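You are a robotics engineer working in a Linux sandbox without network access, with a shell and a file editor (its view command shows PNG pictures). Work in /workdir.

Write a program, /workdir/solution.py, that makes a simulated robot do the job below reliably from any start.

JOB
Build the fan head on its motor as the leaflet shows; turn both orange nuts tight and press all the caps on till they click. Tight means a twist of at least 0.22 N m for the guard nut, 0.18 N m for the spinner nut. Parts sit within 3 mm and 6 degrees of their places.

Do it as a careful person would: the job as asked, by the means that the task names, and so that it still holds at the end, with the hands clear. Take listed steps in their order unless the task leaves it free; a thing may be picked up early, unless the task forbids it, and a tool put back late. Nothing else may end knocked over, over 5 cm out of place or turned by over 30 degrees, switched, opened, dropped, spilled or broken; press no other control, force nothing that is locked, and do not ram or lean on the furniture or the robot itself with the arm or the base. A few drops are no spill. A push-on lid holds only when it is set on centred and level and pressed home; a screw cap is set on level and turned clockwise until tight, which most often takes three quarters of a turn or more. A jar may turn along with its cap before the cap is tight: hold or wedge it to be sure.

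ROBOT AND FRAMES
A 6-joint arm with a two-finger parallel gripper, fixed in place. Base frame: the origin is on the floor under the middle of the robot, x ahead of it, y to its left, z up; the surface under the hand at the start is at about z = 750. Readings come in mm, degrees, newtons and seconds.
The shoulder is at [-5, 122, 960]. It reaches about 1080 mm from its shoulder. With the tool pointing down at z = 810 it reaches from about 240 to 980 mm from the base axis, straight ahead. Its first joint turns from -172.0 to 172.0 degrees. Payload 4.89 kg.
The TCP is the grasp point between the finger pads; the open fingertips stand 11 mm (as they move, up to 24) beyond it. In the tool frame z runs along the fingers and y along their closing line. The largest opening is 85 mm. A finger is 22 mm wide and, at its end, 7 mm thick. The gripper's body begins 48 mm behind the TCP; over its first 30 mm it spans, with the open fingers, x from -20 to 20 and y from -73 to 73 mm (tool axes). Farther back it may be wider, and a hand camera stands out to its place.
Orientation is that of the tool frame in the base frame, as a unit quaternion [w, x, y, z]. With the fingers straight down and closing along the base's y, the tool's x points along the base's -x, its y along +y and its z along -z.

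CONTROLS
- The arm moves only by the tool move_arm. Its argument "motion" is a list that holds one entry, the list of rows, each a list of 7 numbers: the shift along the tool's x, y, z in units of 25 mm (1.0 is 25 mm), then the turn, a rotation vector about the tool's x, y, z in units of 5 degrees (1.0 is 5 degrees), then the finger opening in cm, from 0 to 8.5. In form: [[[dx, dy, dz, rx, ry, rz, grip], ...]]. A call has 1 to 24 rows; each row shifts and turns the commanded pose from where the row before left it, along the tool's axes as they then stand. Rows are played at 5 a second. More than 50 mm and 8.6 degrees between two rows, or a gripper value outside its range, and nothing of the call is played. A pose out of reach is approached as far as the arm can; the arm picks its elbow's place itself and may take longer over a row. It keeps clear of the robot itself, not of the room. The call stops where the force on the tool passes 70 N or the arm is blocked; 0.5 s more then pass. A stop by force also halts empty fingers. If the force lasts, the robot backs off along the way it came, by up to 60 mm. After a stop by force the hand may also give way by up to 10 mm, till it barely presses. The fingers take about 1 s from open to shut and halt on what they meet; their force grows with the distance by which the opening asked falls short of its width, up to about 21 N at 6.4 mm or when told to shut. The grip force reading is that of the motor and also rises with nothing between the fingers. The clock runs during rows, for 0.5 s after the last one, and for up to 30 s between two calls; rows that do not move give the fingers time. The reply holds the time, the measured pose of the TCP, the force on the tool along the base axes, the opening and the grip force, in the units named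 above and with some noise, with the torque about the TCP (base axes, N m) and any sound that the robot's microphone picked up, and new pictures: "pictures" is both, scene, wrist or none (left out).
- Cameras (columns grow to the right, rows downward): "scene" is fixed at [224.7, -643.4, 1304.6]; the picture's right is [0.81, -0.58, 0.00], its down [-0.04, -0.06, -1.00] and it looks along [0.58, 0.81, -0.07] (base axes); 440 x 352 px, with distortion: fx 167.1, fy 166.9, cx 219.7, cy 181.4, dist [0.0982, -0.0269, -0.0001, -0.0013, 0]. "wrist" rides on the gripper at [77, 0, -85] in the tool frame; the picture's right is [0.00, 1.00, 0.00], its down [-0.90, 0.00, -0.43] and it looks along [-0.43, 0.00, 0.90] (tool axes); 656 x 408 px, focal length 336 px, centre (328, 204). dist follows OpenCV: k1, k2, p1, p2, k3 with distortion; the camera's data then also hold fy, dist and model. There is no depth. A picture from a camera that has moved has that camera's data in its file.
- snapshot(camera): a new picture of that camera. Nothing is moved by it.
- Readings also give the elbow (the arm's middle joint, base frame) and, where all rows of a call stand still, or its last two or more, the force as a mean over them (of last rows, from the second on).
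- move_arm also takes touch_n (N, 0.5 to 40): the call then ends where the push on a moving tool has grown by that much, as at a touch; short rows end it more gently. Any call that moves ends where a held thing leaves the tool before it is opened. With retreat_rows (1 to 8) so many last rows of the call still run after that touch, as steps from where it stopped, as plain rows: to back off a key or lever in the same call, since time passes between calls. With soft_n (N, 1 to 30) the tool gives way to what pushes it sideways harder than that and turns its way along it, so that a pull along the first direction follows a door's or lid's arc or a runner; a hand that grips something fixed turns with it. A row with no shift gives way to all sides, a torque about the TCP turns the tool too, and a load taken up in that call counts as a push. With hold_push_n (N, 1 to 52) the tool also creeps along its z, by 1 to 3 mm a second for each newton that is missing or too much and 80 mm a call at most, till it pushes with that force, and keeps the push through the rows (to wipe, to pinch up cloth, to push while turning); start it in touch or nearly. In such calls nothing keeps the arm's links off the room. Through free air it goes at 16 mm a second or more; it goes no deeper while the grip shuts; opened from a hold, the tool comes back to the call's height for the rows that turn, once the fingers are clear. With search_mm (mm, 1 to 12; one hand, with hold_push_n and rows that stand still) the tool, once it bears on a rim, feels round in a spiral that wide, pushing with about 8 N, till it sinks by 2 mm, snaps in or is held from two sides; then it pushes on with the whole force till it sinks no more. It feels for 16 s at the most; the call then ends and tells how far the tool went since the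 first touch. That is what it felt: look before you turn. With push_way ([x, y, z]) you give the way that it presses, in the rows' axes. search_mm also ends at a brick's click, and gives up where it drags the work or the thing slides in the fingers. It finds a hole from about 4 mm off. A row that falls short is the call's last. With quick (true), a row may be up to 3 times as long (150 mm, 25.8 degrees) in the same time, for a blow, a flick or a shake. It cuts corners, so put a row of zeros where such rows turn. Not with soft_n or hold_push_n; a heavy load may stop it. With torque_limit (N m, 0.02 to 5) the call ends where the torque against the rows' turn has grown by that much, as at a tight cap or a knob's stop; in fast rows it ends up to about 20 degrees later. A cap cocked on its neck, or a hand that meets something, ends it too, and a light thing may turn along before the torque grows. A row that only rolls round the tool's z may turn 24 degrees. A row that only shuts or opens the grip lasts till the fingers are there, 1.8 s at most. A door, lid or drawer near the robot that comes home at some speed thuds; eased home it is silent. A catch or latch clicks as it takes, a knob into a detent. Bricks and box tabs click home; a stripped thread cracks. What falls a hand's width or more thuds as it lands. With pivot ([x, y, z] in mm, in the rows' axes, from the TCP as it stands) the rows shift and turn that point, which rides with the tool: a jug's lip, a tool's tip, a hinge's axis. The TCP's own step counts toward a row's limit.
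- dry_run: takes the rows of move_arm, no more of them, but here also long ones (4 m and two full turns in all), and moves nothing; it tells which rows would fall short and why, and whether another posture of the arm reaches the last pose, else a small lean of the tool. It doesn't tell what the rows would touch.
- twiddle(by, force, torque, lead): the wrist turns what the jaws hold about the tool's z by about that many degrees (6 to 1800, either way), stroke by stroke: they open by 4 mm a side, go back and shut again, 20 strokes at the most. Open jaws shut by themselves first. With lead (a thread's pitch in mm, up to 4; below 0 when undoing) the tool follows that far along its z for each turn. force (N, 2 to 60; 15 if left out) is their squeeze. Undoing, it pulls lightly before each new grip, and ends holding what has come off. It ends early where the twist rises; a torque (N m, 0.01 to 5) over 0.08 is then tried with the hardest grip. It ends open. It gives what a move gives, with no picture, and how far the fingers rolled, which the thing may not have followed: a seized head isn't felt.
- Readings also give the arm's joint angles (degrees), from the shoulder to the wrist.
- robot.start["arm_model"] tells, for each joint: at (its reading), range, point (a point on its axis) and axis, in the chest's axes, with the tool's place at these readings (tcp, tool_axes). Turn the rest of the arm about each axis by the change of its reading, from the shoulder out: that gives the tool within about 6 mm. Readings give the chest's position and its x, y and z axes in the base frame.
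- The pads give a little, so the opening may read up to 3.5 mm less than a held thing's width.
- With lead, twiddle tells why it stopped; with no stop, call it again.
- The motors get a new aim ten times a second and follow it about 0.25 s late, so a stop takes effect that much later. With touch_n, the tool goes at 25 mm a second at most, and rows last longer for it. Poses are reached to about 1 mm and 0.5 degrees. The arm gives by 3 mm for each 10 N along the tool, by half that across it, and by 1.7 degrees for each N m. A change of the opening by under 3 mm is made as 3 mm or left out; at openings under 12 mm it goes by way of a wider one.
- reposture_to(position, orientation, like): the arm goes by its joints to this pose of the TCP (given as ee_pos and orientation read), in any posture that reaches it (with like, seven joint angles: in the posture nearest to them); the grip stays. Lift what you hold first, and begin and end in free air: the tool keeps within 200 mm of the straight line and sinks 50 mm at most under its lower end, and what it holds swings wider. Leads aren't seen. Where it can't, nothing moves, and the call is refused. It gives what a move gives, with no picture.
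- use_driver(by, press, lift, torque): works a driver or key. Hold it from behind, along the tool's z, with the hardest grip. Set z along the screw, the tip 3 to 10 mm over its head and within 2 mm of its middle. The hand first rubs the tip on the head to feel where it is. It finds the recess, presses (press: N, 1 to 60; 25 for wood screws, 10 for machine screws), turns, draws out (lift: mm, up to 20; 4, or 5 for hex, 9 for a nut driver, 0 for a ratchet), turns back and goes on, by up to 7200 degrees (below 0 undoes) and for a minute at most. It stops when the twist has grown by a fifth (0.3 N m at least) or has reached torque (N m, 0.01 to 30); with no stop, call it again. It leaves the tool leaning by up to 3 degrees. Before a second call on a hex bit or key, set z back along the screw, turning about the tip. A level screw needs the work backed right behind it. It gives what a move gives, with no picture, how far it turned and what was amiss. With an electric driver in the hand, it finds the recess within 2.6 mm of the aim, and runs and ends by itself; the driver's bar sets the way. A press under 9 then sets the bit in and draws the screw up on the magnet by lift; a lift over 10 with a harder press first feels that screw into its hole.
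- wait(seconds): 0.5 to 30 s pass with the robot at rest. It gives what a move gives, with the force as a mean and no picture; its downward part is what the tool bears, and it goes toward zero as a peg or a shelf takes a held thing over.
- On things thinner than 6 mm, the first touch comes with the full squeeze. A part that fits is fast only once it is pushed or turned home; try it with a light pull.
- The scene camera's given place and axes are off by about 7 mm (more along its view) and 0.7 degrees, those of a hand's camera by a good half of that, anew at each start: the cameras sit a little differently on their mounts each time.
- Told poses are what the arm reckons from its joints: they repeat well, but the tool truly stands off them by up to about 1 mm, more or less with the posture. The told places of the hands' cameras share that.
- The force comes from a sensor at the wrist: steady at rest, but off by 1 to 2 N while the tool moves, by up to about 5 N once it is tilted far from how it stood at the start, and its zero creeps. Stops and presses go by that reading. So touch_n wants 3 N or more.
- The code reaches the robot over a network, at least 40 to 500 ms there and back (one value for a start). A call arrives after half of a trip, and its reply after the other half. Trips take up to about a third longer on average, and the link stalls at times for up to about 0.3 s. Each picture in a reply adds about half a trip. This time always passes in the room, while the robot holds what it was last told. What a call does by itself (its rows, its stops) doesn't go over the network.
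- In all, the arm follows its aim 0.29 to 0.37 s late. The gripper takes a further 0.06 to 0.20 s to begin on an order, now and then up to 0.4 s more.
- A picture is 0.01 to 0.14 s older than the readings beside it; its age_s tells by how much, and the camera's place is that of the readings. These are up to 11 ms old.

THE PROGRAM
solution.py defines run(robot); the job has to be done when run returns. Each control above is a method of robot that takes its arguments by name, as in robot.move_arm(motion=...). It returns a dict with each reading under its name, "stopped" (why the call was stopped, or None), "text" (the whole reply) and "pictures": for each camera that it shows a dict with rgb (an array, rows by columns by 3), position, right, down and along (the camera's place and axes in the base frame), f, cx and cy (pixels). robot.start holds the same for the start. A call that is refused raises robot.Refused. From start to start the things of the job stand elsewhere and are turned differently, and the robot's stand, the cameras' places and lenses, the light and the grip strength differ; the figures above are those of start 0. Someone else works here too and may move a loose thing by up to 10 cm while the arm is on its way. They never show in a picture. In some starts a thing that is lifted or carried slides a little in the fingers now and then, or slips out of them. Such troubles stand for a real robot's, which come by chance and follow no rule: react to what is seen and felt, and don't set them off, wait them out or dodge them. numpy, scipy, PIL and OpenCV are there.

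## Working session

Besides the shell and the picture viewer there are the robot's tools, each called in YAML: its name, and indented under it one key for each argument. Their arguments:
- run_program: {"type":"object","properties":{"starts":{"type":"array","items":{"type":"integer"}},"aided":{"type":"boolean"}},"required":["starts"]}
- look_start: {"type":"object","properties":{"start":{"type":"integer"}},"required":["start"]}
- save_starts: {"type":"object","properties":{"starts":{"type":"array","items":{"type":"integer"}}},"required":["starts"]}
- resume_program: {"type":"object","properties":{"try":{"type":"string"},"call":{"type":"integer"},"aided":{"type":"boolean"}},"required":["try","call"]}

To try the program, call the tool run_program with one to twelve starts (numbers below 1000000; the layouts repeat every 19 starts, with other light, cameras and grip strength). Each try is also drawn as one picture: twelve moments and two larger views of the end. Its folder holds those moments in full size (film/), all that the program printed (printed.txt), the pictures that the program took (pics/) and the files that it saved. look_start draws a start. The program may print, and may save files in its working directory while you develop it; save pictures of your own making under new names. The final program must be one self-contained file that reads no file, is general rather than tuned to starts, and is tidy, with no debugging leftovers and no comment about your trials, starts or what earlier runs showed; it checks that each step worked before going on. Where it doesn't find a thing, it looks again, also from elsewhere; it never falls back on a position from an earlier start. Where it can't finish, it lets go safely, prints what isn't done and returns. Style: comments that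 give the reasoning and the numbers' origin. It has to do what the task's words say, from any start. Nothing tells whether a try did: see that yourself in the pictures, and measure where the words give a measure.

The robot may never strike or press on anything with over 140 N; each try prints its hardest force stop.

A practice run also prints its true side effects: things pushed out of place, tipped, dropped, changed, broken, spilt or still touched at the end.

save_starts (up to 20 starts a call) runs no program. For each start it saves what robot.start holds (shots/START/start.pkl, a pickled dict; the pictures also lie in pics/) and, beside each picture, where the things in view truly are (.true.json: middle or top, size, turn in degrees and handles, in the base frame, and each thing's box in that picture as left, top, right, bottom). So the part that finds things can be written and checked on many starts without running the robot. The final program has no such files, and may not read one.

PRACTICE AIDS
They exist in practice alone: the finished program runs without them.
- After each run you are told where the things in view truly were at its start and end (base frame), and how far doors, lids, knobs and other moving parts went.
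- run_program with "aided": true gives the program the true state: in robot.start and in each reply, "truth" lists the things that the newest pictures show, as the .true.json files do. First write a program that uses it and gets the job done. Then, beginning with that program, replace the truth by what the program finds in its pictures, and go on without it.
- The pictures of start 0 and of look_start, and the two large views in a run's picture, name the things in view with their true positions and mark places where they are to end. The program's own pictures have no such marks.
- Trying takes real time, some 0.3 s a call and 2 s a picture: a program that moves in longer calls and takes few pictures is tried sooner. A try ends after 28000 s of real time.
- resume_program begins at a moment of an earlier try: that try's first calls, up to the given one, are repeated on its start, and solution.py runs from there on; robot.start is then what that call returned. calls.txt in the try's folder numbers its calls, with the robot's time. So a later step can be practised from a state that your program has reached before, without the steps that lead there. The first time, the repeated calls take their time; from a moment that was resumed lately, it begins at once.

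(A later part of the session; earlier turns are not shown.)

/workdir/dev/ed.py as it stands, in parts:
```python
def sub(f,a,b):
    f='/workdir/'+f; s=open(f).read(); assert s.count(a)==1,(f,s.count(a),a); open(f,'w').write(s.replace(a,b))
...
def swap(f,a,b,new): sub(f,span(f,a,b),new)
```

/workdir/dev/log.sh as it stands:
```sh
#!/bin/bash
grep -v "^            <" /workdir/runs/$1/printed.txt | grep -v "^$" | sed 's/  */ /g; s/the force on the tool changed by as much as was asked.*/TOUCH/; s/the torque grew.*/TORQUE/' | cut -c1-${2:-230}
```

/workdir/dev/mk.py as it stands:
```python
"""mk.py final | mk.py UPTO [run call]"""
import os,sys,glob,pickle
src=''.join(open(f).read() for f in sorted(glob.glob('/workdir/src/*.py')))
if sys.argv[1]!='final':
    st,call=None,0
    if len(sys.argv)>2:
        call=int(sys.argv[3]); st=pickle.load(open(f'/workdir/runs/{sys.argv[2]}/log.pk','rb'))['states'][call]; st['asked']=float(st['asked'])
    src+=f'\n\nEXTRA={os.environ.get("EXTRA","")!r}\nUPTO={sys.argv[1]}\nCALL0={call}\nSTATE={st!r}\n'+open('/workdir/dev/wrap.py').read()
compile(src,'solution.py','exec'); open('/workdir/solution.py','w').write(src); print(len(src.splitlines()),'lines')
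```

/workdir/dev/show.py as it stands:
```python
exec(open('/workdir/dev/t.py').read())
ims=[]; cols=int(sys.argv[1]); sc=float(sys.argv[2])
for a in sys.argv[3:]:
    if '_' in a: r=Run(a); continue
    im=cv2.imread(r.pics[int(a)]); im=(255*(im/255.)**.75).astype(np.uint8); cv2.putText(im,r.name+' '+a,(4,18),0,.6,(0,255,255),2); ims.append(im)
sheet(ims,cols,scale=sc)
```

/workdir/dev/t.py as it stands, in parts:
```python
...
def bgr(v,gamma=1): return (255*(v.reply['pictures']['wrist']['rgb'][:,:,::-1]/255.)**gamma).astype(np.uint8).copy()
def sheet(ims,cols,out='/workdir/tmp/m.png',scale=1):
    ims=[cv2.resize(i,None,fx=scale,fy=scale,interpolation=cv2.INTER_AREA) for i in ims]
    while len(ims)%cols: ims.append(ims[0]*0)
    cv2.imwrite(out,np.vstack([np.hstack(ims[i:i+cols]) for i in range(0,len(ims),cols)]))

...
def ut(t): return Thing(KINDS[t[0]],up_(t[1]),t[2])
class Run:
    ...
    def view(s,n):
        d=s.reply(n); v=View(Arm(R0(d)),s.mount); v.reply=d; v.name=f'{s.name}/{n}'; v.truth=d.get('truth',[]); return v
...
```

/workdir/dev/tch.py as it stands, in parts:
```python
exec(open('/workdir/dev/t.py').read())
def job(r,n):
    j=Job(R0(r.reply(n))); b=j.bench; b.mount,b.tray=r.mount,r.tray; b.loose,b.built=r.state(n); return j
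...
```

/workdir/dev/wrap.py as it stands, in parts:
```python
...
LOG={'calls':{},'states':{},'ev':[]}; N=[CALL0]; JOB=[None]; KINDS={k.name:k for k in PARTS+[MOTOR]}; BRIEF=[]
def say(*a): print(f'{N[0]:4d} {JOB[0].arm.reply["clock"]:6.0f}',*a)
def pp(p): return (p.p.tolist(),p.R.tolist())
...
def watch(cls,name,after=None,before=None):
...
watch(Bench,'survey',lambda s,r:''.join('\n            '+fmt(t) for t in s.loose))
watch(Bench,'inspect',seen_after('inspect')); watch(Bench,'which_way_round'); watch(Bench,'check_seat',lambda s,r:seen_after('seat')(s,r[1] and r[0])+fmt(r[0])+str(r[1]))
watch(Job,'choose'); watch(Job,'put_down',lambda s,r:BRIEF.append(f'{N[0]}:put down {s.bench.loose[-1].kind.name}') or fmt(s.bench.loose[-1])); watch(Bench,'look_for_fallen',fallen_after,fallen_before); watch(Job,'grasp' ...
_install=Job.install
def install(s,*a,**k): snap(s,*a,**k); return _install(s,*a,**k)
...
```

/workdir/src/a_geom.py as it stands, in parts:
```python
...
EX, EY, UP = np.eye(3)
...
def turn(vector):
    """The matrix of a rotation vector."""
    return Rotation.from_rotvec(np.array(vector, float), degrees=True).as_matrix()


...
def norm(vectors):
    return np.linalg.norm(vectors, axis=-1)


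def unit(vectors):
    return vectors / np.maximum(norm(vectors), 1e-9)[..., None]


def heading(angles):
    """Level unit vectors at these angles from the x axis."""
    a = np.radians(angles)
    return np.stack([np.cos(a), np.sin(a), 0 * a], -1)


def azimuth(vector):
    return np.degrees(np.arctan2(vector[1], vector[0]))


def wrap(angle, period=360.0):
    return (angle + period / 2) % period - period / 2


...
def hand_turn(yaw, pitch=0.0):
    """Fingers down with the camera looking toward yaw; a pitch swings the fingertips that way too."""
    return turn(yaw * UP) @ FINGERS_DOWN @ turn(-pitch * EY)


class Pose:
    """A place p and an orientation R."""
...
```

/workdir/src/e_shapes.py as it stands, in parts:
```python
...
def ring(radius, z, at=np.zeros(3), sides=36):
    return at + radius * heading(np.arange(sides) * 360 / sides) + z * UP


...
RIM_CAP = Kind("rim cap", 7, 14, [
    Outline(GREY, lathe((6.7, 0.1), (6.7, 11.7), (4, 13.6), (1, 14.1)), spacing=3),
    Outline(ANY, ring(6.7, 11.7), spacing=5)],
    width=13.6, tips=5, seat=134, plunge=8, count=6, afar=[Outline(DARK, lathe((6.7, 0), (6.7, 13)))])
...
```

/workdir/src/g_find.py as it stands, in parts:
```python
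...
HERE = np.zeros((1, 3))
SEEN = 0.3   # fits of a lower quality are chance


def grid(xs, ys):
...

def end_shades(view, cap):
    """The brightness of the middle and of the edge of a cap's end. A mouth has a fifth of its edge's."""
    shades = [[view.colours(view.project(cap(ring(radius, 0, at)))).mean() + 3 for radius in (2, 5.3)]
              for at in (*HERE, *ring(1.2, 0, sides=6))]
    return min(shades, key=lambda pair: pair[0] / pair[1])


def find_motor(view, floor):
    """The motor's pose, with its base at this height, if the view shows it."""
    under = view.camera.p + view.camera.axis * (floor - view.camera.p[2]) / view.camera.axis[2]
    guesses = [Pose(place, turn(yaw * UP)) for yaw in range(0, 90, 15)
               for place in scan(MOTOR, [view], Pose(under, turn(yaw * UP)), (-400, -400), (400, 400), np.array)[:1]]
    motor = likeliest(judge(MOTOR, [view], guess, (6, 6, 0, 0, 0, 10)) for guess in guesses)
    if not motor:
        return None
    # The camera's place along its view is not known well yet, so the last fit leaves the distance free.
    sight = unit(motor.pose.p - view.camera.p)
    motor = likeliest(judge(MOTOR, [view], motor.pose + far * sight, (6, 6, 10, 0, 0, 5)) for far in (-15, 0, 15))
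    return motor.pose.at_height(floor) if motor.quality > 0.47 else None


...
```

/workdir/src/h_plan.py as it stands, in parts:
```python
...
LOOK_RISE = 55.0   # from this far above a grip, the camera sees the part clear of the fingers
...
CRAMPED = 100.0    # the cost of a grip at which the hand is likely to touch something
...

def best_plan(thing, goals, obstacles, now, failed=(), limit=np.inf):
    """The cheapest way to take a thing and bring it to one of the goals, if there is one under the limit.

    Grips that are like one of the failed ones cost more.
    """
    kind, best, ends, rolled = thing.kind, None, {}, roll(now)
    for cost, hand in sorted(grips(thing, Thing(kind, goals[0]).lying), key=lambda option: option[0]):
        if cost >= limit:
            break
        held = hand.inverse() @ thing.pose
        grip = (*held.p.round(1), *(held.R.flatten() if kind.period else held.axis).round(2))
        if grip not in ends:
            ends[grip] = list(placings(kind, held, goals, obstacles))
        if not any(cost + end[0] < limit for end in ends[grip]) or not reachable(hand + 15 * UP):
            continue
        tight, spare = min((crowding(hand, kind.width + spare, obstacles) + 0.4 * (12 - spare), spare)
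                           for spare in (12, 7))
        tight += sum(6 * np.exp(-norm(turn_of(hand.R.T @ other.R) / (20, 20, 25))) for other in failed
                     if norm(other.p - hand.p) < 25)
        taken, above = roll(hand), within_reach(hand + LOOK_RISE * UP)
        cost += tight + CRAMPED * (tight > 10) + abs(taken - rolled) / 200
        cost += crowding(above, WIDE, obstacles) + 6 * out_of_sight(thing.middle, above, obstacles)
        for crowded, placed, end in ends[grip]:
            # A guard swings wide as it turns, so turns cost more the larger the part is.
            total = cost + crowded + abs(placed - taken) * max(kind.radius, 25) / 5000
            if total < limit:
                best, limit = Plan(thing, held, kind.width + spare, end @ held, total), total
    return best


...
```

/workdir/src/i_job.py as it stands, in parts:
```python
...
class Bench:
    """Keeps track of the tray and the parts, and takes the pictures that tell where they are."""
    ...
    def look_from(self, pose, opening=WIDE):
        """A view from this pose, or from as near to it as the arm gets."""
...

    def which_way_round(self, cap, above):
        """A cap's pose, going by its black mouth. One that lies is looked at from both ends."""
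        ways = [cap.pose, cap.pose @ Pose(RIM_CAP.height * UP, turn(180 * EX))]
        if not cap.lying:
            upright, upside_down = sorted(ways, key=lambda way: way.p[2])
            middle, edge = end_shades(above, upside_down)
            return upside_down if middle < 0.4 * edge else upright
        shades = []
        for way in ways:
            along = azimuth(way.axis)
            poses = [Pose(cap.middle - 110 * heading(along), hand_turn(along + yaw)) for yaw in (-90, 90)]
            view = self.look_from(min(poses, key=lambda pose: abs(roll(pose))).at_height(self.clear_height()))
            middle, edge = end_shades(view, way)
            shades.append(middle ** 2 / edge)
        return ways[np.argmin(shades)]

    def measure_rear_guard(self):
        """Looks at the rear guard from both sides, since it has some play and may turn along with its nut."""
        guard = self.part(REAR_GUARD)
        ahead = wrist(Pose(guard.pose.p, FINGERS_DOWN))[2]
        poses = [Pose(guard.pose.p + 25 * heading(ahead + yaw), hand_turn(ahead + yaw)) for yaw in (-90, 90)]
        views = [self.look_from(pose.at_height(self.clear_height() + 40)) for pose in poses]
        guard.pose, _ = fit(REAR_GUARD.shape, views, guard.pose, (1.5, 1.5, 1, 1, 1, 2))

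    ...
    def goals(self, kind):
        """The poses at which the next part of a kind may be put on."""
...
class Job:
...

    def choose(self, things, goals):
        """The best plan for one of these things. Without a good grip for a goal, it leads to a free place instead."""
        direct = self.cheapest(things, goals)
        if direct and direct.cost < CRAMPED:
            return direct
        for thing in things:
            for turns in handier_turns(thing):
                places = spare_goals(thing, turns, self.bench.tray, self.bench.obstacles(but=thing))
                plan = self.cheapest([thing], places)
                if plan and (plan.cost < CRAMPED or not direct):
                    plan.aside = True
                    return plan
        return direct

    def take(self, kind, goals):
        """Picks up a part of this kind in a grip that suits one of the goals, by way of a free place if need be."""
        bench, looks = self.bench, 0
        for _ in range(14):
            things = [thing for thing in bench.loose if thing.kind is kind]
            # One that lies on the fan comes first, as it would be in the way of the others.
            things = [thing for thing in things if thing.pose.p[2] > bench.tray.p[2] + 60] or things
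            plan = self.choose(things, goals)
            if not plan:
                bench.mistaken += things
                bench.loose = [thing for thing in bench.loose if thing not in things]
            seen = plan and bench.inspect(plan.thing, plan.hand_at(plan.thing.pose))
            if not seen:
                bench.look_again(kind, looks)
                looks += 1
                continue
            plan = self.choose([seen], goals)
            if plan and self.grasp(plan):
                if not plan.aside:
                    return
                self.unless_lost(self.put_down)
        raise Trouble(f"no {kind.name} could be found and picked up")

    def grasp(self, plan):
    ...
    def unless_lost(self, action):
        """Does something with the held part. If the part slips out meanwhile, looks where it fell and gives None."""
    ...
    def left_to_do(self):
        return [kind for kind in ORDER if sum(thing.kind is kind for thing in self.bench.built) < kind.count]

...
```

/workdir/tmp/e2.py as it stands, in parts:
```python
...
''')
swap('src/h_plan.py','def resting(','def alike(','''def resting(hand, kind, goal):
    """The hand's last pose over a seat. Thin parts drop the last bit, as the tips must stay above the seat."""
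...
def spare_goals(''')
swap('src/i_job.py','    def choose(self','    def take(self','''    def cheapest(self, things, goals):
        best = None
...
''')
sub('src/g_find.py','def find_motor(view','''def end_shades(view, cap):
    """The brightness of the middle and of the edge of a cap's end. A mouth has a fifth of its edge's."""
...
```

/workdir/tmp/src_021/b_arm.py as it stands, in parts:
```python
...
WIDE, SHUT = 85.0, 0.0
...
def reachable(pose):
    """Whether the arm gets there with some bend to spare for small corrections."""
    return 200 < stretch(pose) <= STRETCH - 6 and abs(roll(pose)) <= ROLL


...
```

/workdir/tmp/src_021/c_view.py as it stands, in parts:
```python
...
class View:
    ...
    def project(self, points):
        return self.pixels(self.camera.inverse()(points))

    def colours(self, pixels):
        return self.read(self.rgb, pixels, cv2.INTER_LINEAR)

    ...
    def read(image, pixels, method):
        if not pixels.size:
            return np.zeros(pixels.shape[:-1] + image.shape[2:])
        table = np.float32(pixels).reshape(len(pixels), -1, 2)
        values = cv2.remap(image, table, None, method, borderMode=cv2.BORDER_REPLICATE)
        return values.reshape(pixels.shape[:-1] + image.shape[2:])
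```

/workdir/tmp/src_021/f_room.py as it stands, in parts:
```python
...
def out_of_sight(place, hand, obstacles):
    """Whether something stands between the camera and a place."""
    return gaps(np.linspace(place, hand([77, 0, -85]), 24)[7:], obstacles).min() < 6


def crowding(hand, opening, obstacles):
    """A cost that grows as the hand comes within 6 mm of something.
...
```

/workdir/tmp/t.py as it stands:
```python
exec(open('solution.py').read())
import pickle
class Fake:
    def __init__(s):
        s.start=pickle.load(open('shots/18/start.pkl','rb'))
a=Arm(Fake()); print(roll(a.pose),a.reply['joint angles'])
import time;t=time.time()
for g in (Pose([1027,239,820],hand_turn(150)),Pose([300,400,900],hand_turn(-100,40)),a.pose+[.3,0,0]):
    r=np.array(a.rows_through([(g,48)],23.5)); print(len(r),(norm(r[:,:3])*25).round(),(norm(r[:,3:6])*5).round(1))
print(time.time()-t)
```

```bash
cd /workdir && dev/log.sh 022_start117 250 | grep -v "TOUCH\|choose\|follow_hub" | head -40; python dev/show.py 2 1 022_start117 189 197
```

```text
 180 526 INSTALL vane 10 cpu 1
 182 532 inspect <vane [ 166.9 -207.3 16.6] yaw 41.5 tilt 19.8 q 0.72 err [-0.5 -0. -0.1] tilt 19 dyaw 0.5> => <vane [ 167.1 -205.4 14.9] yaw 41.2 tilt 19.8 q 0.80 err [ 1.1 1. -2. ] tilt 19 dyaw 0.2> 
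 187 543 grasp plan cost 36.6 held [-7.9 0. 20.8] w 21 ([ 164.4 -208.4 36.7] yaw 74 lean 20) -> ([ -3.4 -9.1 154.8] yaw -102 lean 0) => True w 9.2
 189 553 check_hold => None moved [ 0.5 -0. 0.3] turned [-0.1 -0.5 -0.4] err [-0.6 -0.8 -1.6] tilt 1 dyaw 0.3
 192 557 lower 11 => False [ 1. -15.7 152.9] goal [ 0.4 -15.7 134. ]
 195 560 lower 11 => False [ 0.8 -16.1 150. ] goal [ 0.4 -15.7 134. ]
 196 578 [ -4.3 -5.8 174.3] F [-1.1, 0.2, 2.5] w 9.2 the tool went since the first touch: [1.7, 2.0, 0.1]
 196 578 search => False [ 0.3 -13.9 150.1]
 197 579 check_hold => None moved [ 0.5 0.1 -0.4] turned [-0.2 -1.8 -0.2] err [-1.1 -2.4 -3.7] tilt 1 dyaw -0.3
 200 583 lower 11 => False [ -0. -14.9 150.3] goal [ 0.4 -15.6 134. ]
 203 587 lower 11 => False [ -0.1 -16.3 147.3] goal [ 0.4 -15.6 134. ]
 204 598 [-11. -10. 168.5] F [-0.2, -0.1, 0.0] w 9.2 the tool went since the first touch: [-5.2, 2.2, -5.7] / stopped in row 3: it sank and bears again, or is held from two sides; the commanded pose is now the measured o
 204 598 search => False [ -5.7 -18.5 141.4]
 205 600 check_hold => None moved [ 0.5 -0.2 -1.2] turned [ 2.1 -0.1 -0.7] err [-1.2 -3.6 -4.7] tilt 2 dyaw 0.5
 208 604 lower 11 => False [ 0.7 -16.1 147.9] goal [ 0.7 -15.9 134. ]
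 211 608 lower 11 => False [ 0. -15.6 145.2] goal [ 0.7 -15.9 134. ]
 212 626 [ -3.6 -3.9 174.1] F [-1.6, -0.2, 0.0] w 9.2 the tool went since the first touch: [3.9, -0.4, 0.1]
 212 626 search => False [ 2.9 -13. 145.2]
 213 627 check_hold => None moved [ 1.5 0.7 -1.1] turned [ 0. -2.1 1.8] err [-1.7 -3.9 -5. ] tilt 3 dyaw -2.3
 216 632 lower 11 => False [ 0.9 -15.7 145.8] goal [ 0.7 -16. 134. ]
 219 636 lower 11 => False [ 1.2 -15.2 145.3] goal [ 0.7 -16. 134. ]
 220 653 [ -6.5 -6.1 174.1] F [-1.2, 0.5, 2.3] w 9.2 the tool went since the first touch: [0.7, 2.1, 0.2]
 220 653 search => False [ 0. -13.3 145.4]
 224 664 lower 12 => True [-272.9 -10.2 14.4] goal [-272.8 -10.1 15.9]
 226 667 put_down => None <vane [-272.8 -10.1 15.9] yaw -105.0 tilt 0.0 q 0.00 err [ 1.2 -6. 5.3] tilt 18 dyaw -8.0>
 228 673 inspect <vane [-272.8 -10.1 15.9] yaw -105.0 tilt 0.0 q 0.00 err [ 1.2 -6. 5.3] tilt 18 dyaw -8.0> => <vane [-280.3 -9.7 13.7] yaw -96.4 tilt 19.8 q 0.70 err [-0.4 -0.2 -1.3] tilt 18 dyaw 0.6> 
 232 683 grasp plan cost 3.6 held [ 0.6 0. 20. ] w 21 ([-272.3 -9.7 32. ] yaw -93 lean 23) -> ([ 0.9 -18.4 153.8] yaw -132 lean 5) => True w 9.2
 234 691 check_hold => None moved [ 0.1 -0. -0. ] turned [0.1 0.1 0.6] err [-0.1 -0. -0.9] tilt 1 dyaw -0.0
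 236 695 lower 11 => True [ 0.5 -15.5 140.2] goal [ 1. -15.8 134. ]
 239 701 press [622.1 487.1 895.4] => 892.93 
 240 705 check_seat vane => <vane [ 0.8 -16.4 134.3] yaw -129.5 tilt 8.3 q 0.57 err [ 0.1 0.2 -1.1] tilt 8 dyaw 0.5>True
 240 705 INSTALL clamp disc 11 cpu 5
 242 714 inspect <clamp disc [153.1 -9.1 9. ] yaw 0.0 tilt 0.0 q 0.42 err [0.1 2.2 0.9] tilt 0> => <clamp disc [155. -10.6 8.9] yaw 0.0 tilt 0.0 q 0.72 err [ 0.3 -0.2 0.8] tilt 0> 
 245 721 grasp plan cost 2.9 held [-3.1 0. 21.4] w 64 ([160.9 -14. 29.4] yaw 105 lean 10) -> ([ 6.6 -1.7 154.5] yaw 120 lean 10) => True w 52.0
 246 727 check_hold => None moved [ 0.2 -0. 0.4] turned [-0. 0.3 0. ] err [-0.3 -0.2 -0.2] tilt 0
 248 731 lower 16 => True [ 0.5 -0. 135.3] goal [ -0. 0. 134.]
 250 735 check_seat clamp disc => <clamp disc [ -0.2 0.3 134.4] yaw 15.3 tilt 0.5 q 0.59 err [-0.2 0.8 -0.6] tilt 0>True
 250 735 INSTALL spinner nut 12 cpu 8
enough
 built 11 clicks 0 cpu 8 ['196:search vane False', '204:search vane False', '212:search vane False', '220:search vane False', '226:put down vane']
```

View /workdir/tmp/m.png

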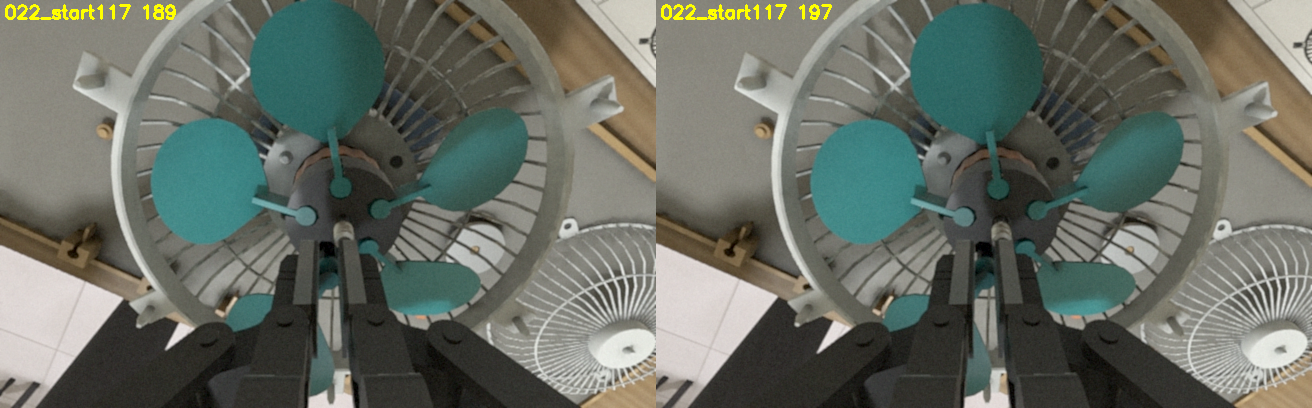

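```bash
cd /workdir && cat > tmp/e3.py <<'EOF'
import sys; sys.path.insert(0,'dev')
from ed import *
sub('src/h_plan.py','cost += tight + CRAMPED * (tight > 10) + abs(taken - rolled) / 200','cost += with_risk(tight) + abs(taken - rolled) / 200')
sub('src/h_plan.py','total = cost + crowded + abs(','total = cost + with_risk(crowded) + abs(')
sub('src/h_plan.py','def best_plan(','''def with_risk(crowded):
    """A crowding of 10 means no gap at all; from there on any other plan is better."""
    return crowded + CRAMPED * (crowded > 10)


def best_plan(''')
sub('src/i_job.py','''    def choose(self, things, goals):''','''    def choose(self, things, goals, limit):''')
sub('src/i_job.py','''"""The best plan for one of these things. Without a good grip for a goal, it leads to a free place instead."""''','''"""The best plan for one of these things; rather than cost more than the limit, it leads to a free place."""''')
sub('src/i_job.py','if direct and direct.cost < CRAMPED:','if direct and direct.cost < limit:')
sub('src/i_job.py','bench, looks = self.bench, 0','bench, looks, limit = self.bench, 0, CRAMPED')
sub('src/i_job.py','plan = self.choose(things, goals)','plan = self.choose(things, goals, limit)')
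sub('src/i_job.py','plan = self.choose([seen], goals)','plan = self.choose([seen], goals, limit)')
sub('src/i_job.py','''                self.unless_lost(self.put_down)
        raise''','''                self.unless_lost(self.put_down)
                limit = np.inf
        raise''')
EOF
python tmp/e3.py; cat > dev/tall.py <<'EOF'
__name__='x'
exec(open('/workdir/dev/tch.py').read())
for d in sorted(glob.glob('/workdir/runs/021_*')):
    r=Run(d.split('/')[-1]); out=[]
    for n in sorted(r.log['states']):
        if n not in r.pics: continue
        j=job(r,n); kind=j.left_to_do()[0]; things=[t for t in j.bench.loose if t.kind is kind]
        if not things: continue
        p=j.choose(things,j.bench.goals(kind),CRAMPED)
        if not p or p.aside or p.cost>10: out.append((n,kind.name,p and round(float(p.cost),1),p and p.aside))
    print(r.name,out,flush=True)
EOF
python dev/tall.py; python dev/mk.py 30 021_start103 401
```

```text
021_start103 [(228, 'clamp disc', None, None)]
021_start105 [(351, 'rim cap', 13.7, False)]
021_start109 []
021_start110 []
021_start111 []
021_start112 [(328, 'rim cap', None, None)]
021_start113 [(295, 'rim cap', 0.1, True), (308, 'rim cap', 13.6, False)]
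021_start114 [(190, 'clamp disc', 11.6, False), (361, 'rim cap', 3.8, True), (375, 'rim cap', 3.6, True)]
021_start115 []
021_start116 []
021_start117 [(180, 'vane', 32.1, False)]
021_start118 [(343, 'rim cap', 16.5, False)]
1762 lines
```

resume_program:
  try: "021_start103"
  call: 421
  aided: true

```text
start 103: the program ran to its end; ended at 2253 s after 325 calls; force stops 0; side effects: none; picture: runs/023_start103/film.png
truly, at the start (base frame, mm): rear guard middle [550.0, 645.0, 784.0], turned -15.0 degrees; drive collar middle [605.0, 477.0, 769.0], turned -45.0 degrees; vane hub middle [933.0, 368.0, 766.0], turned -45.0 degrees; fan vane middle [560.0, 412.0, 775.0], turned 45.0 degrees; fan vane middle [610.0, 362.0, 775.0], turned 45.0 degrees; fan vane middle [659.0, 313.0, 775.0], turned 45.0 degrees; fan vane middle [709.0, 263.0, 775.0], turned 45.0 degrees; fan vane middle [758.0, 214.0, 775.0], turned 45.0 degrees; clamp disc middle [877.0, 311.0, 769.0], turned -45.0 degrees; front guard middle [991.0, 204.0, 786.0], turned -15.0 degrees; guard nut middle [654.0, 527.0, 765.0], turned -45.0 degrees; spinner nut middle [788.0, 286.0, 769.0], turned 129.0 degrees; rim cap middle [787.0, 156.0, 765.0], turned 160.0 degrees; rim cap middle [511.0, 461.0, 765.0], turned -45.0 degrees; rim cap middle [792.0, 92.0, 757.0], turned -169.0 degrees; rim cap middle [496.0, 425.0, 765.0], turned 75.0 degrees
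truly, at the end (base frame, mm): rear guard middle [775.0, 429.0, 874.0], turned -45.0 degrees; guard washer middle [775.0, 428.0, 852.0], turned -60.0 degrees; vane hub middle [775.0, 428.0, 884.0], turned -57.0 degrees; fan vane middle [824.0, 440.0, 887.0], turned 12.0 degrees; fan vane middle [780.0, 479.0, 887.0], turned 84.0 degrees; fan vane middle [744.0, 389.0, 887.0], turned -128.0 degrees; fan vane middle [803.0, 387.0, 887.0], turned -56.0 degrees; fan vane middle [729.0, 448.0, 887.0], turned 156.0 degrees; clamp disc middle [775.0, 428.0, 894.0], turned -35.0 degrees; front guard middle [775.0, 429.0, 916.0], turned 15.0 degrees; guard nut middle [775.0, 428.0, 861.0], turned -61.0 degrees; rim cap middle [697.0, 507.0, 898.0], turned 154.0 degrees; rim cap middle [882.0, 457.0, 898.0], turned -57.0 degrees; rim cap middle [668.0, 400.0, 898.0], turned -166.0 degrees; rim cap middle [746.0, 321.0, 898.0], turned -76.0 degrees; rim cap middle [804.0, 536.0, 898.0], turned 0.0 degrees
heck_seat hub cap =>  <hub cap [  0.    1.2 180.9] yaw 29.9 tilt 0.6 q 0.63>True
The fan head is built, both nuts are tight, and 2 of 7 caps were heard to click.
                                                                                                                                                                                                                                                                                                                                                                                                                                                                                                                                                                                                                                                                                                                                                                                                                                                                                                                                                                                                                                                                                                                                                                                                                                                                       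                                                                                                                                                                                                                                                                                                                                                                                                                                                                                                                                                                                                                                                                                                                                                                                                         built 20 clicks 2 cpu 33 ['599:put down rim cap', '612:put down rim cap', '625:put down rim cap', '638:put down rim cap', '651:put down rim cap', '664:put down rim cap', '678:search rim cap False', '683:search rim cap False', '688:search rim cap False', '693:search rim cap False', '694:SLIP rim cap row 23:', '694:SLIP rim cap row 23:']
```

```bash
cd /workdir && dev/log.sh 023_start103 250 | grep -v "TOUCH\|choose\|follow_hub\|tool went" | awk '$1<=500 || $1>=690' | cut -c1-235 | head -70
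```

```text
 401 1281 INSTALL rim cap 19 cpu 2
 403 1290 inspect <rim cap [ 250.8 -224. -8. ] yaw 0.0 tilt 0.0 q 0.73 err [ -71.4 -118.7 -8.7] tilt 180> => None 
 407 1301 survey 0 => None 
 409 1311 which_way_round <rim cap [215.8 -88.6 -0. ] yaw 0.0 tilt 0.0 q 0.58 err [-0.1 1.7 -0.7] tilt 180> => ([215.8 -88.6 14. ] yaw -180 lean 0) 
 409 1311 inspect <rim cap [216.4 -88.6 -0. ] yaw 0.0 tilt 0.0 q 0.73 err [ 0.4 1.2 -0.7] tilt 180> => <rim cap [215.8 -88.6 14. ] yaw 0.0 tilt 180.0 q 0.58 err [-0.1 1.7 -0.7] tilt 180> 
 413 1324 grasp plan cost 10.7 held [ 1.8 0. 16.8] w 25.6 ([227.2 -95.1 24.6] yaw -75 lean 45) -> ([ 210.5 -112. 19.9] yaw 30 lean 45) => True w 12.4
 417 1334 lower 12 => True [ 212.7 -101.6 11.8] goal [ 213.2 -101.8 6.7]
 419 1338 put_down => None <rim cap [ 213.2 -101.8 6.7] yaw 120.0 tilt 90.0 q 0.00 err [-0.2 1.7 -1. ] tilt 87>
 423 1352 which_way_round <rim cap [215.2 -89.8 7. ] yaw -135.0 tilt 90.0 q 0.60 err [-2. 1.2 -0.7] tilt 87> => ([215.2 -89.8 7. ] yaw -145 lean 90) 
 423 1352 inspect <rim cap [ 213.2 -101.8 6.7] yaw 120.0 tilt 90.0 q 0.00 err [-0.2 1.7 -1. ] tilt 87> => <rim cap [215.2 -89.8 7. ] yaw -135.0 tilt 90.0 q 0.60 err [-2. 1.2 -0.7] tilt 87> 
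 427 1363 grasp plan cost 7.6 held [-0.9 0. 27.8] w 25.6 ([ 211.3 -111.7 23.6] yaw -145 lean 55) -> ([ -67.7 -107.1 156.3] yaw -0 lean 35) => True w 12.4
 428 1366 [215. -80.2 40.3] F [2.2, 0.0, 0.0] w 0.0 stopped in row 16: the held thing left the tool; the commanded pose is now the measured one
 428 1366 !! put_on the arm was stopped in row 16: the held thing left the tool; the commanded pose is now the measured one
 432 1379 follow_fan => None <motor [0. 0. 0.] yaw -45.2 tilt 0.0 q 0.60>
 432 1379 look_for_fallen => None true [([244.0, -73.0, 8.0], 88)] <rim cap [246.7 -78.1 7. ] yaw 90.0 tilt 90.0 q 0.64 err [-0.7 1. -0.7] tilt 88>
 436 1393 which_way_round <rim cap [247.3 -78.4 7. ] yaw 90.0 tilt 90.0 q 0.55 err [-0.6 0.4 -0.7] tilt 88> => ([238.9 -67.3 7. ] yaw -98 lean 90) 
 436 1393 inspect <rim cap [246.7 -78.1 7. ] yaw 90.0 tilt 90.0 q 0.64 err [-0.7 1. -0.7] tilt 88> => <rim cap [238.9 -67.3 7. ] yaw 90.0 tilt 90.0 q 0.55 err [-0.6 0.4 -0.7] tilt 88> 
 440 1404 grasp plan cost 7.1 held [-0.9 0. 27.3] w 25.6 ([252.1 -84.7 23.4] yaw -98 lean 55) -> ([ -67.7 -106.8 155.9] yaw -0 lean 35) => True w 12.4
 442 1414 check_hold => None moved [-0.4 -0. -0.8] turned [0. 2.5 0. ] err [-1. 0.9 1.4] tilt 177
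 445 1419 lower 8 => False [-56. -95.5 143.9] goal [-56. -95.3 134. ]
 446 1429 search => False [-50.9 -90.5 142.1]
 447 1431 check_hold => None moved [ 0.2 -0. -0.2] turned [0. 0.6 0. ] err [-1.7 0.7 2. ] tilt 179
 450 1435 lower 8 => False [-56.3 -95.3 144.2] goal [-56. -95.3 134. ]
 451 1445 search => False [-50.8 -90.7 142. ]
 452 1447 check_hold => None moved [ 0.1 0. -0.2] turned [ 0. -0.2 -0. ] err [-1.6 1. 1.3] tilt 179
 455 1451 lower 8 => False [-55.8 -95.1 144.1] goal [-56. -95.3 134. ]
 456 1460 search => False [-50.4 -91.2 141.4]
 457 1462 check_hold => None moved [ 0.1 0. -0.1] turned [-0. 0.3 -0. ] err [-1.7 0.8 1.1] tilt 179
 460 1466 lower 8 => False [-56.1 -95.2 143.9] goal [-56. -95.3 134. ]
 461 1476 search => False [-49.1 -91.9 140.4]
 465 1487 lower 12 => True [230.1 -65.9 5.8] goal [230. -65. -0.1]
 467 1490 put_down => None <rim cap [230. -65. -0.1] yaw -15.0 tilt 0.0 q 0.00 err [-1.3 3.2 -0.8] tilt 180>
 469 1498 which_way_round <rim cap [232.2 -65.2 0. ] yaw 0.0 tilt 0.0 q 0.57 err [ 0.1 1.5 -0.7] tilt 180> => ([232.2 -65.2 14. ] yaw -180 lean 0) 
 469 1498 inspect <rim cap [230. -65. -0.1] yaw -15.0 tilt 0.0 q 0.00 err [-1.3 3.2 -0.8] tilt 180> => <rim cap [232.2 -65.2 14. ] yaw 0.0 tilt 180.0 q 0.57 err [ 0.1 1.5 -0.7] tilt 180> 
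 473 1510 grasp plan cost 11.0 held [ 1.4 0. 17.4] w 25.6 ([243.7 -71.8 25.4] yaw -75 lean 45) -> ([228. -77.9 20. ] yaw 90 lean 45) => True w 13.6
 477 1523 lower 12 => True [219.8 -69.4 11.4] goal [220. -69.9 6.7]
 479 1526 put_down => None <rim cap [220. -69.9 6.7] yaw 180.0 tilt 90.0 q 0.00 err [ 0.1 1.8 -1. ] tilt 87>
 483 1541 which_way_round <rim cap [211.7 -62.7 7. ] yaw -90.0 tilt 90.0 q 0.60 err [-0.7 -1.2 -0.7] tilt 87> => ([211.7 -62.7 7. ] yaw -91 lean 90) 
 483 1541 inspect <rim cap [220. -69.9 6.7] yaw 180.0 tilt 90.0 q 0.00 err [ 0.1 1.8 -1. ] tilt 87> => <rim cap [211.7 -62.7 7. ] yaw -90.0 tilt 90.0 q 0.60 err [-0.7 -1.2 -0.7] tilt 87> 
 487 1552 grasp plan cost 7.1 held [-1.3 0. 27.5] w 25.6 ([226.9 -78.3 23.9] yaw -91 lean 55) -> ([ -67.9 -107.3 155.8] yaw -0 lean 35) => True w 12.7
 489 1562 check_hold => None moved [ 0.7 -0. 0.1] turned [ 0. 2.9 -0. ] err [-1.8 1.6 1.9] tilt 177
 492 1566 lower 8 => False [-56.4 -95.7 143.9] goal [-56. -95.3 134. ]
 493 1576 search => False [-48.1 -92.3 139.3]
 494 1578 check_hold => None moved [ 0.1 0. -0.1] turned [0. 0.4 0. ] err [-1.8 0.9 1.5] tilt 179
 497 1582 lower 8 => False [-56.3 -95.5 143.9] goal [-56. -95.3 134. ]
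 498 1592 search => False [-49.5 -91.6 140.5]
 499 1594 check_hold => None moved [ 0.1 0. -0.1] turned [-0. -0. 0.] err [-1.6 0.8 1.8] tilt 179
 692 2144 lower 8 => False [-56.3 -95.5 143.9] goal [-56. -95.3 134. ]
 693 2156 search => False [-47.4 -92.7 138.5]
 694 2161 [200.8 -72.1 192.1] F [1.9, 1.1, 3.2] w 0.0 heard: thud / stopped in row 23: the held thing left the tool; the commanded pose is now the measured one
 694 2161 !! put_down the arm was stopped in row 23: the held thing left the tool; the commanded pose is now the measured one
 694 2161 !! put_on the arm was stopped in row 23: the held thing left the tool; the commanded pose is now the measured one
 698 2172 follow_fan => None <motor [0. 0. 0.] yaw -45.2 tilt 0.0 q 0.60>
 698 2172 look_for_fallen => None true [([163.0, -86.0, 8.0], 0)] <rim cap [161.7 -84.9 -0. ] yaw 0.0 tilt 0.0 q 0.72 err [-0.6 1.6 -0.7] tilt 0>
 700 2181 which_way_round <rim cap [161.8 -85.4 -0. ] yaw 0.0 tilt 0.0 q 0.58 err [-0.8 1.2 -0.7] tilt 0> => ([161.8 -85.4 -0. ] yaw 0 lean 0) 
 700 2181 inspect <rim cap [161.7 -84.9 -0. ] yaw 0.0 tilt 0.0 q 0.72 err [-0.6 1.6 -0.7] tilt 0> => <rim cap [161.8 -85.4 -0. ] yaw 0.0 tilt 0.0 q 0.58 err [-0.8 1.2 -0.7] tilt 0> 
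 703 2188 grasp plan cost 3.8 held [-6.3 0. 28.9] w 25.6 ([157.5 -89.8 28.9] yaw -0 lean 0) -> ([ -59.1 -100.7 162.9] yaw 14 lean 0) => True w 13.6
 705 2195 check_hold => None moved [ 0.1 -0.1 0. ] turned [ 0. -0.1 -0. ] err [-1.1 0.7 -1.4] tilt 0
 708 2201 lower 8 => True [-55.5 -95.4 134.1] goal [-56. -95.3 134. ]
 711 2209 [-57.4 -98.5 170.6] F [-2.3, -3.0, 23.8] w 0.0 heard: snap
 711 2209 press [666.5 401.6 905.3] => 904.63 
 712 2212 check_seat rim cap => <rim cap [-55.6 -95. 133.4] yaw 14.7 tilt 0.4 q 0.46 err [-0.9 1.4 -0.2] tilt 0>True
 712 2212 INSTALL hub cap 20 cpu 32
 714 2220 inspect <hub cap [ 366.2 -164.3 6. ] yaw 0.0 tilt 0.0 q 0.66 err [-0.7 0.6 -0.4] tilt 0> => <hub cap [ 366.3 -163. 6. ] yaw 0.0 tilt 0.0 q 0.74 err [ 0.3 1.4 -0.4] tilt 0> 
 717 2227 grasp plan cost 0.3 held [ 0. 0. 23.1] w 50 ([ 366.4 -163. 29.1] yaw -15 lean 0) -> ([ 0.1 1. 205.1] yaw 15 lean 0) => True w 38.1
 719 2236 check_hold => None moved [0.2 0. 0.3] turned [-0.1 0.4 -0. ]
 721 2239 lower 5 => True [ 0.3 1.1 181.9] goal [ 0.1 0.9 182. ]
 724 2247 [ -0.5 0.6 214.8] F [-2.2, -1.9, 21.3] w 0.0 heard: snap
 724 2247 press [774.3 429.7 949.8] => 948.83 
 725 2251 check_seat hub cap => <hub cap [ 0. 1.2 180.9] yaw 29.9 tilt 0.6 q 0.63>True
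```

```bash
cd /workdir && cat > dev/tz.py <<'EOF'
exec(open('/workdir/dev/t.py').read())
r=Run('023_start103'); ims=[]
for e in [e for e in r.log['ev'] if e[1]=='inspect' and ut(e[2]).lying][:5]:
    n,t=e[0],ut(e[2])
    for k in (n-3,n-2,n-1,n):
        v=r.view(k); c=v.project(t.middle).round().astype(int); s=7; h=20
        im=cv2.resize(bgr(v,.6)[c[1]-h:c[1]+h,c[0]-h:c[0]+h],None,fx=s,fy=s,interpolation=cv2.INTER_CUBIC)
        for z,col in ((0,(0,0,255)),(14,(0,255,0))):
            for q in v.project(t.pose(ring(2,z,sides=10))): cv2.circle(im,tuple(int(x) for x in (q-c+h+.5)*s),1,col,-1)
        cv2.putText(im,str(k),(3,15),0,.5,(0,255,255)); ims.append(im)
    out=[]
    for way in (t.pose,t.pose@Pose(14*UP,turn(180*EX))):
        v=min((r.view(n),r.view(n-1)),key=lambda v:(v.camera.p-way.p)@way.axis); out.append(end_shades(v,way))
    print(n,np.array(out).ravel())
sheet(ims,4)
EOF
python dev/tz.py
```

```text
423 [23.55 32.08 38.25 42.7 ]
436 [22.69 38.8  18.35 23.57]
483 [21.9  32.47 18.84 21.53]
530 [15.22 19.5  21.3  32.48]
543 [19.95 30.27 20.53 25.07]
```

View /workdir/tmp/m.png

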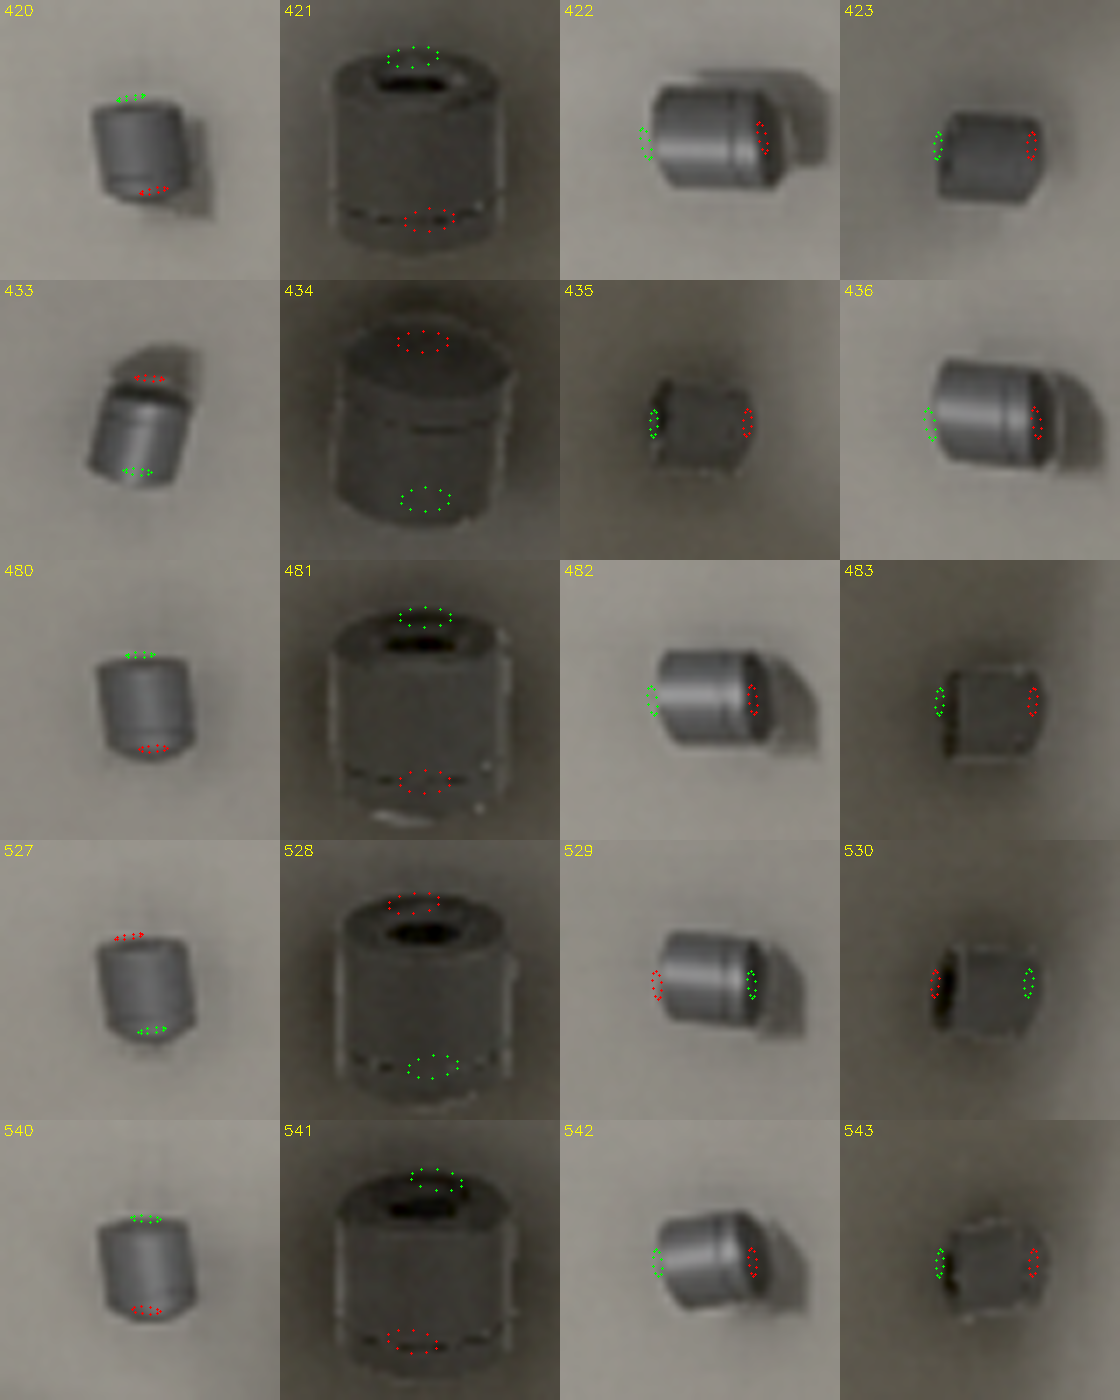

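```bash
cd /workdir && cat > tmp/e4.py <<'EOF'
import sys; sys.path.insert(0,'dev')
from ed import *
swap('src/g_find.py','def end_shades(','def find_motor(view','''def mouth_shade(view, cap, reach):
    """The darkest spot within reach of where a cap's mouth should be, as a share of the brightness round it."""
    steps = np.linspace(-reach, reach, 7)
    spots = np.array(list(product(steps, steps, steps[1::2])))[:, None]
    middle, edge = (view.colours(view.project(cap(spots + ring(radius, 0)))).mean(axis=2) + 2 for radius in (1.8, 5.3))
    return (middle.mean(axis=1) / np.percentile(edge, 25, axis=1)).min()


''')
swap('src/i_job.py','    def which_way_round(self','    def measure_rear_guard','''    def which_way_round(self, cap, above):
        """A cap's pose, going by its black mouth. One that lies is looked at from low over one of its ends."""
        other_way = Pose(RIM_CAP.height * UP, turn(180 * EX))
        ways = [cap.pose, cap.pose @ other_way]
        if not cap.lying:
            way = max(ways, key=lambda way: way.p[2])
            return way if mouth_shade(above, way, 1.2) < MOUTH else way @ other_way
        obstacles, options = self.obstacles(), []
        for way, aside, pitch, rise in product(ways, (0, -30, 30), (20, 0, -20), (LOOK_RISE, 220)):
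            yaw = azimuth(way.axis) + aside
            hand = Pose(way.p - 15 * heading(yaw) + rise * UP, hand_turn(yaw, pitch))
            barred = crowding(hand, WIDE, obstacles) > 0 or not reachable(hand) or out_of_sight(way.p, hand, obstacles)
            options.append((barred + unit(hand(self.mount.p) - way.p) @ way.axis, way, hand))
        _, way, hand = min(options, key=lambda option: option[0])
        return way if mouth_shade(self.look_from(hand), way, 3) < MOUTH else way @ other_way

''')
sub('src/g_find.py','SEEN = 0.3   # fits of a lower quality are chance\n','SEEN = 0.3    # fits of a lower quality are chance\nMOUTH = 0.6   # a cap\'s mouth has a third of the brightness of its edge, its top about the same\n')
sub('dev/wrap.py','_install=Job.install','''_ms=mouth_shade
def mouth_shade(v,c,r):
    x=_ms(v,c,r); LOG['ev'].append((N[0],'mouth',pp(c),r))
    if r>2 or x<.75: say('  mouth',r,'%.2f'%x,'facing %.2f'%-(unit(v.camera.p-c.p)@c.axis)); BRIEF.append(f'{N[0]}:mouth {r} {x:.2f}')
    return x
_install=Job.install''')
sub('dev/wrap.py'," watch(Bench,'which_way_round');","")
EOF
python tmp/e4.py; cat > dev/tmouth.py <<'EOF'
exec(open('/workdir/dev/t.py').read())
FLIP=Pose(14*UP,turn(180*EX)); st=[];ud=[];ly=[]
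for d in sorted(glob.glob('/workdir/runs/01[789]_*')+glob.glob('/workdir/runs/02[13]_*')):
    if not os.path.exists(d+'/log.pk'): continue
    r=Run(d.split('/')[-1])
    for ev in r.log['ev']:
        if ev[1]!='inspect' or ev[2][0]!='rim cap': continue
        n=ev[0]; t=ut(ev[2])
        T=[x for k in (n,n-1) for x in r.log['calls'][k].get('truth') or [] if x['name'].endswith(t.kind.name) and norm(x['centre']-t.middle)<8]
        if not T: continue
        if t.lying:
            v=r.view(n-2); i=int((v.camera.p-t.middle)@t.pose.axis>0); way=[t.pose,t.pose@FLIP][i]
            ly.append((r.name[:3],['mouth','top'][i],round(float(-unit(v.camera.p-way.p)@way.axis),2),round(float(mouth_shade(v,way,3)),2)))
        else:
            way=max([t.pose,t.pose@FLIP],key=lambda w:w.p[2]); (ud if T[0]['tilt']>150 else st).append(round(float(mouth_shade(r.view(n),way,1.2)),2))
print(len(st),sorted(st)[:12],sorted(ud)); print(ly)
EOF
python dev/tmouth.py
```

```text
244 [0.77, 0.79, 0.8, 0.82, 0.83, 0.83, 0.84, 0.84, 0.84, 0.84, 0.84, 0.85] [0.1, 0.1, 0.14, 0.14, 0.16, 0.16, 0.17]
[('017', 'top', 0.17, 0.92), ('017', 'mouth', 0.05, 0.86), ('017', 'mouth', 0.06, 0.9), ('017', 'mouth', 0.04, 0.81), ('017', 'top', -0.03, 0.89), ('017', 'mouth', 0.04, 0.9), ('017', 'mouth', 0.06, 0.92), ('018', 'top', 0.42, 0.89), ('018', 'top', 0.18, 0.85), ('018', 'top', 0.39, 0.78), ('018', 'top', 0.17, 0.83), ('019', 'top', 0.41, 0.84), ('019', 'top', 0.17, 0.87), ('019', 'mouth', 0.07, 0.85), ('019', 'top', 0.16, 0.89), ('019', 'top', 0.15, 0.8), ('021', 'top', 0.5, 0.79), ('021', 'top', 0.18, 0.8), ('021', 'top', 0.4, 0.76), ('021', 'top', 0.18, 0.89), ('023', 'top', 0.38, 0.66), ('023', 'mouth', 0.42, 0.82), ('023', 'top', 0.38, 0.51), ('023', 'mouth', 0.38, 0.49), ('023', 'top', 0.39, 0.49),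 ('023', 'mouth', 0.38, 0.48), ('023', 'mouth', 0.38, 0.52), ('023', 'mouth', 0.4, 0.47), ('023', 'top', 0.41, 0.84), ('023', 'top', 0.41, 0.74), ('023', 'top', 0.4, 0.74), ('023', 'mouth', 0.41, 0.76)]
```

```bash
cd /workdir && cat > tmp/extra_mouth.py <<'EOF'
def www(s,cap,above,_w=Bench.which_way_round):
    if cap.lying:
        for way in (cap.pose,cap.pose@Pose(14*UP,turn(180*EX))):
            for pitch in (20,0):
                yaw=azimuth(way.axis); hand=Pose(way.p-15*heading(yaw)+55*UP,hand_turn(yaw,pitch))
                if crowding(hand,WIDE,s.obstacles())==0 and reachable(hand): mouth_shade(s.look_from(hand),way,3)
    return _w(s,cap,above)
Bench.which_way_round=www
EOF
EXTRA="$(cat tmp/extra_mouth.py)" python dev/mk.py 19 021_start103 401; grep -n " 1379\.\| 1378\." runs/023_start103/calls.txt
```

```text
1769 lines
452:452 1379.2 s move_arm
```

resume_program:
  try: "023_start103"
  call: 452
  aided: true

```text
start 103: the program ran to its end; ended at 1880 s after 156 calls; force stops 0; side effects: none; picture: runs/024_start103/film.png
truly, at the start (base frame, mm): rear guard middle [550.0, 645.0, 784.0], turned -15.0 degrees; drive collar middle [605.0, 477.0, 769.0], turned -45.0 degrees; vane hub middle [933.0, 368.0, 766.0], turned -45.0 degrees; fan vane middle [560.0, 412.0, 775.0], turned 45.0 degrees; fan vane middle [610.0, 362.0, 775.0], turned 45.0 degrees; fan vane middle [659.0, 313.0, 775.0], turned 45.0 degrees; fan vane middle [709.0, 263.0, 775.0], turned 45.0 degrees; fan vane middle [758.0, 214.0, 775.0], turned 45.0 degrees; clamp disc middle [877.0, 311.0, 769.0], turned -45.0 degrees; front guard middle [991.0, 204.0, 786.0], turned -15.0 degrees; guard nut middle [654.0, 527.0, 765.0], turned -45.0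 degrees; spinner nut middle [788.0, 286.0, 769.0], turned 129.0 degrees; rim cap middle [787.0, 156.0, 765.0], turned 160.0 degrees; rim cap middle [511.0, 461.0, 765.0], turned -45.0 degrees; rim cap middle [792.0, 92.0, 757.0], turned -169.0 degrees; rim cap middle [496.0, 425.0, 765.0], turned 75.0 degrees
truly, at the end (base frame, mm): rear guard middle [779.0, 429.0, 874.0], turned -45.0 degrees; fan vane middle [784.0, 479.0, 887.0], turned 83.0 degrees; fan vane middle [807.0, 387.0, 887.0], turned -56.0 degrees; fan vane middle [733.0, 449.0, 887.0], turned 155.0 degrees; front guard middle [779.0, 429.0, 916.0], turned 15.0 degrees; rim cap middle [701.0, 508.0, 898.0], turned 153.0 degrees; rim cap middle [808.0, 537.0, 898.0], turned 0.0 degrees; hub cap middle [918.0, 53.0, 769.0], turned -45.0 degrees
) -> ([-377.6 -172.7   26.3] yaw -26 lean 15) => False w 26.0
 556   1877   !! take no rim cap could be found and picked up
Stopped: no rim cap could be found and picked up. Not done: rim cap, hub cap.
                                                                                                                                                                                                                                                                                                                                                                                                                                                                                                                                                                                                                                                                                                                                                                                                                                                                                                                                                                                                                                                                                                                                                                                                                                                                                                                                                                                                                      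                                                                                                                                                                                                                                                                                                                                                                                                                                                                                                                                                                                                                                                          built 18 clicks 0 cpu 22 ['529:grasp failed', '532:mouth 3 0.54', '533:mouth 3 0.77', '535:mouth 3 0.68', '536:mouth 3 0.47', '537:mouth 3 0.71', '544:grasp failed', '548:mouth 3 0.65', '549:mouth 3 0.57', '550:mouth 3 0.71', '556:grasp failed', '556:take:no rim cap could be found and picked up']
```

```bash
cd /workdir && EXTRA="$(cat tmp/extra_mouth.py)" python dev/mk.py 19 021_start105 351
```

```text
1769 lines
```

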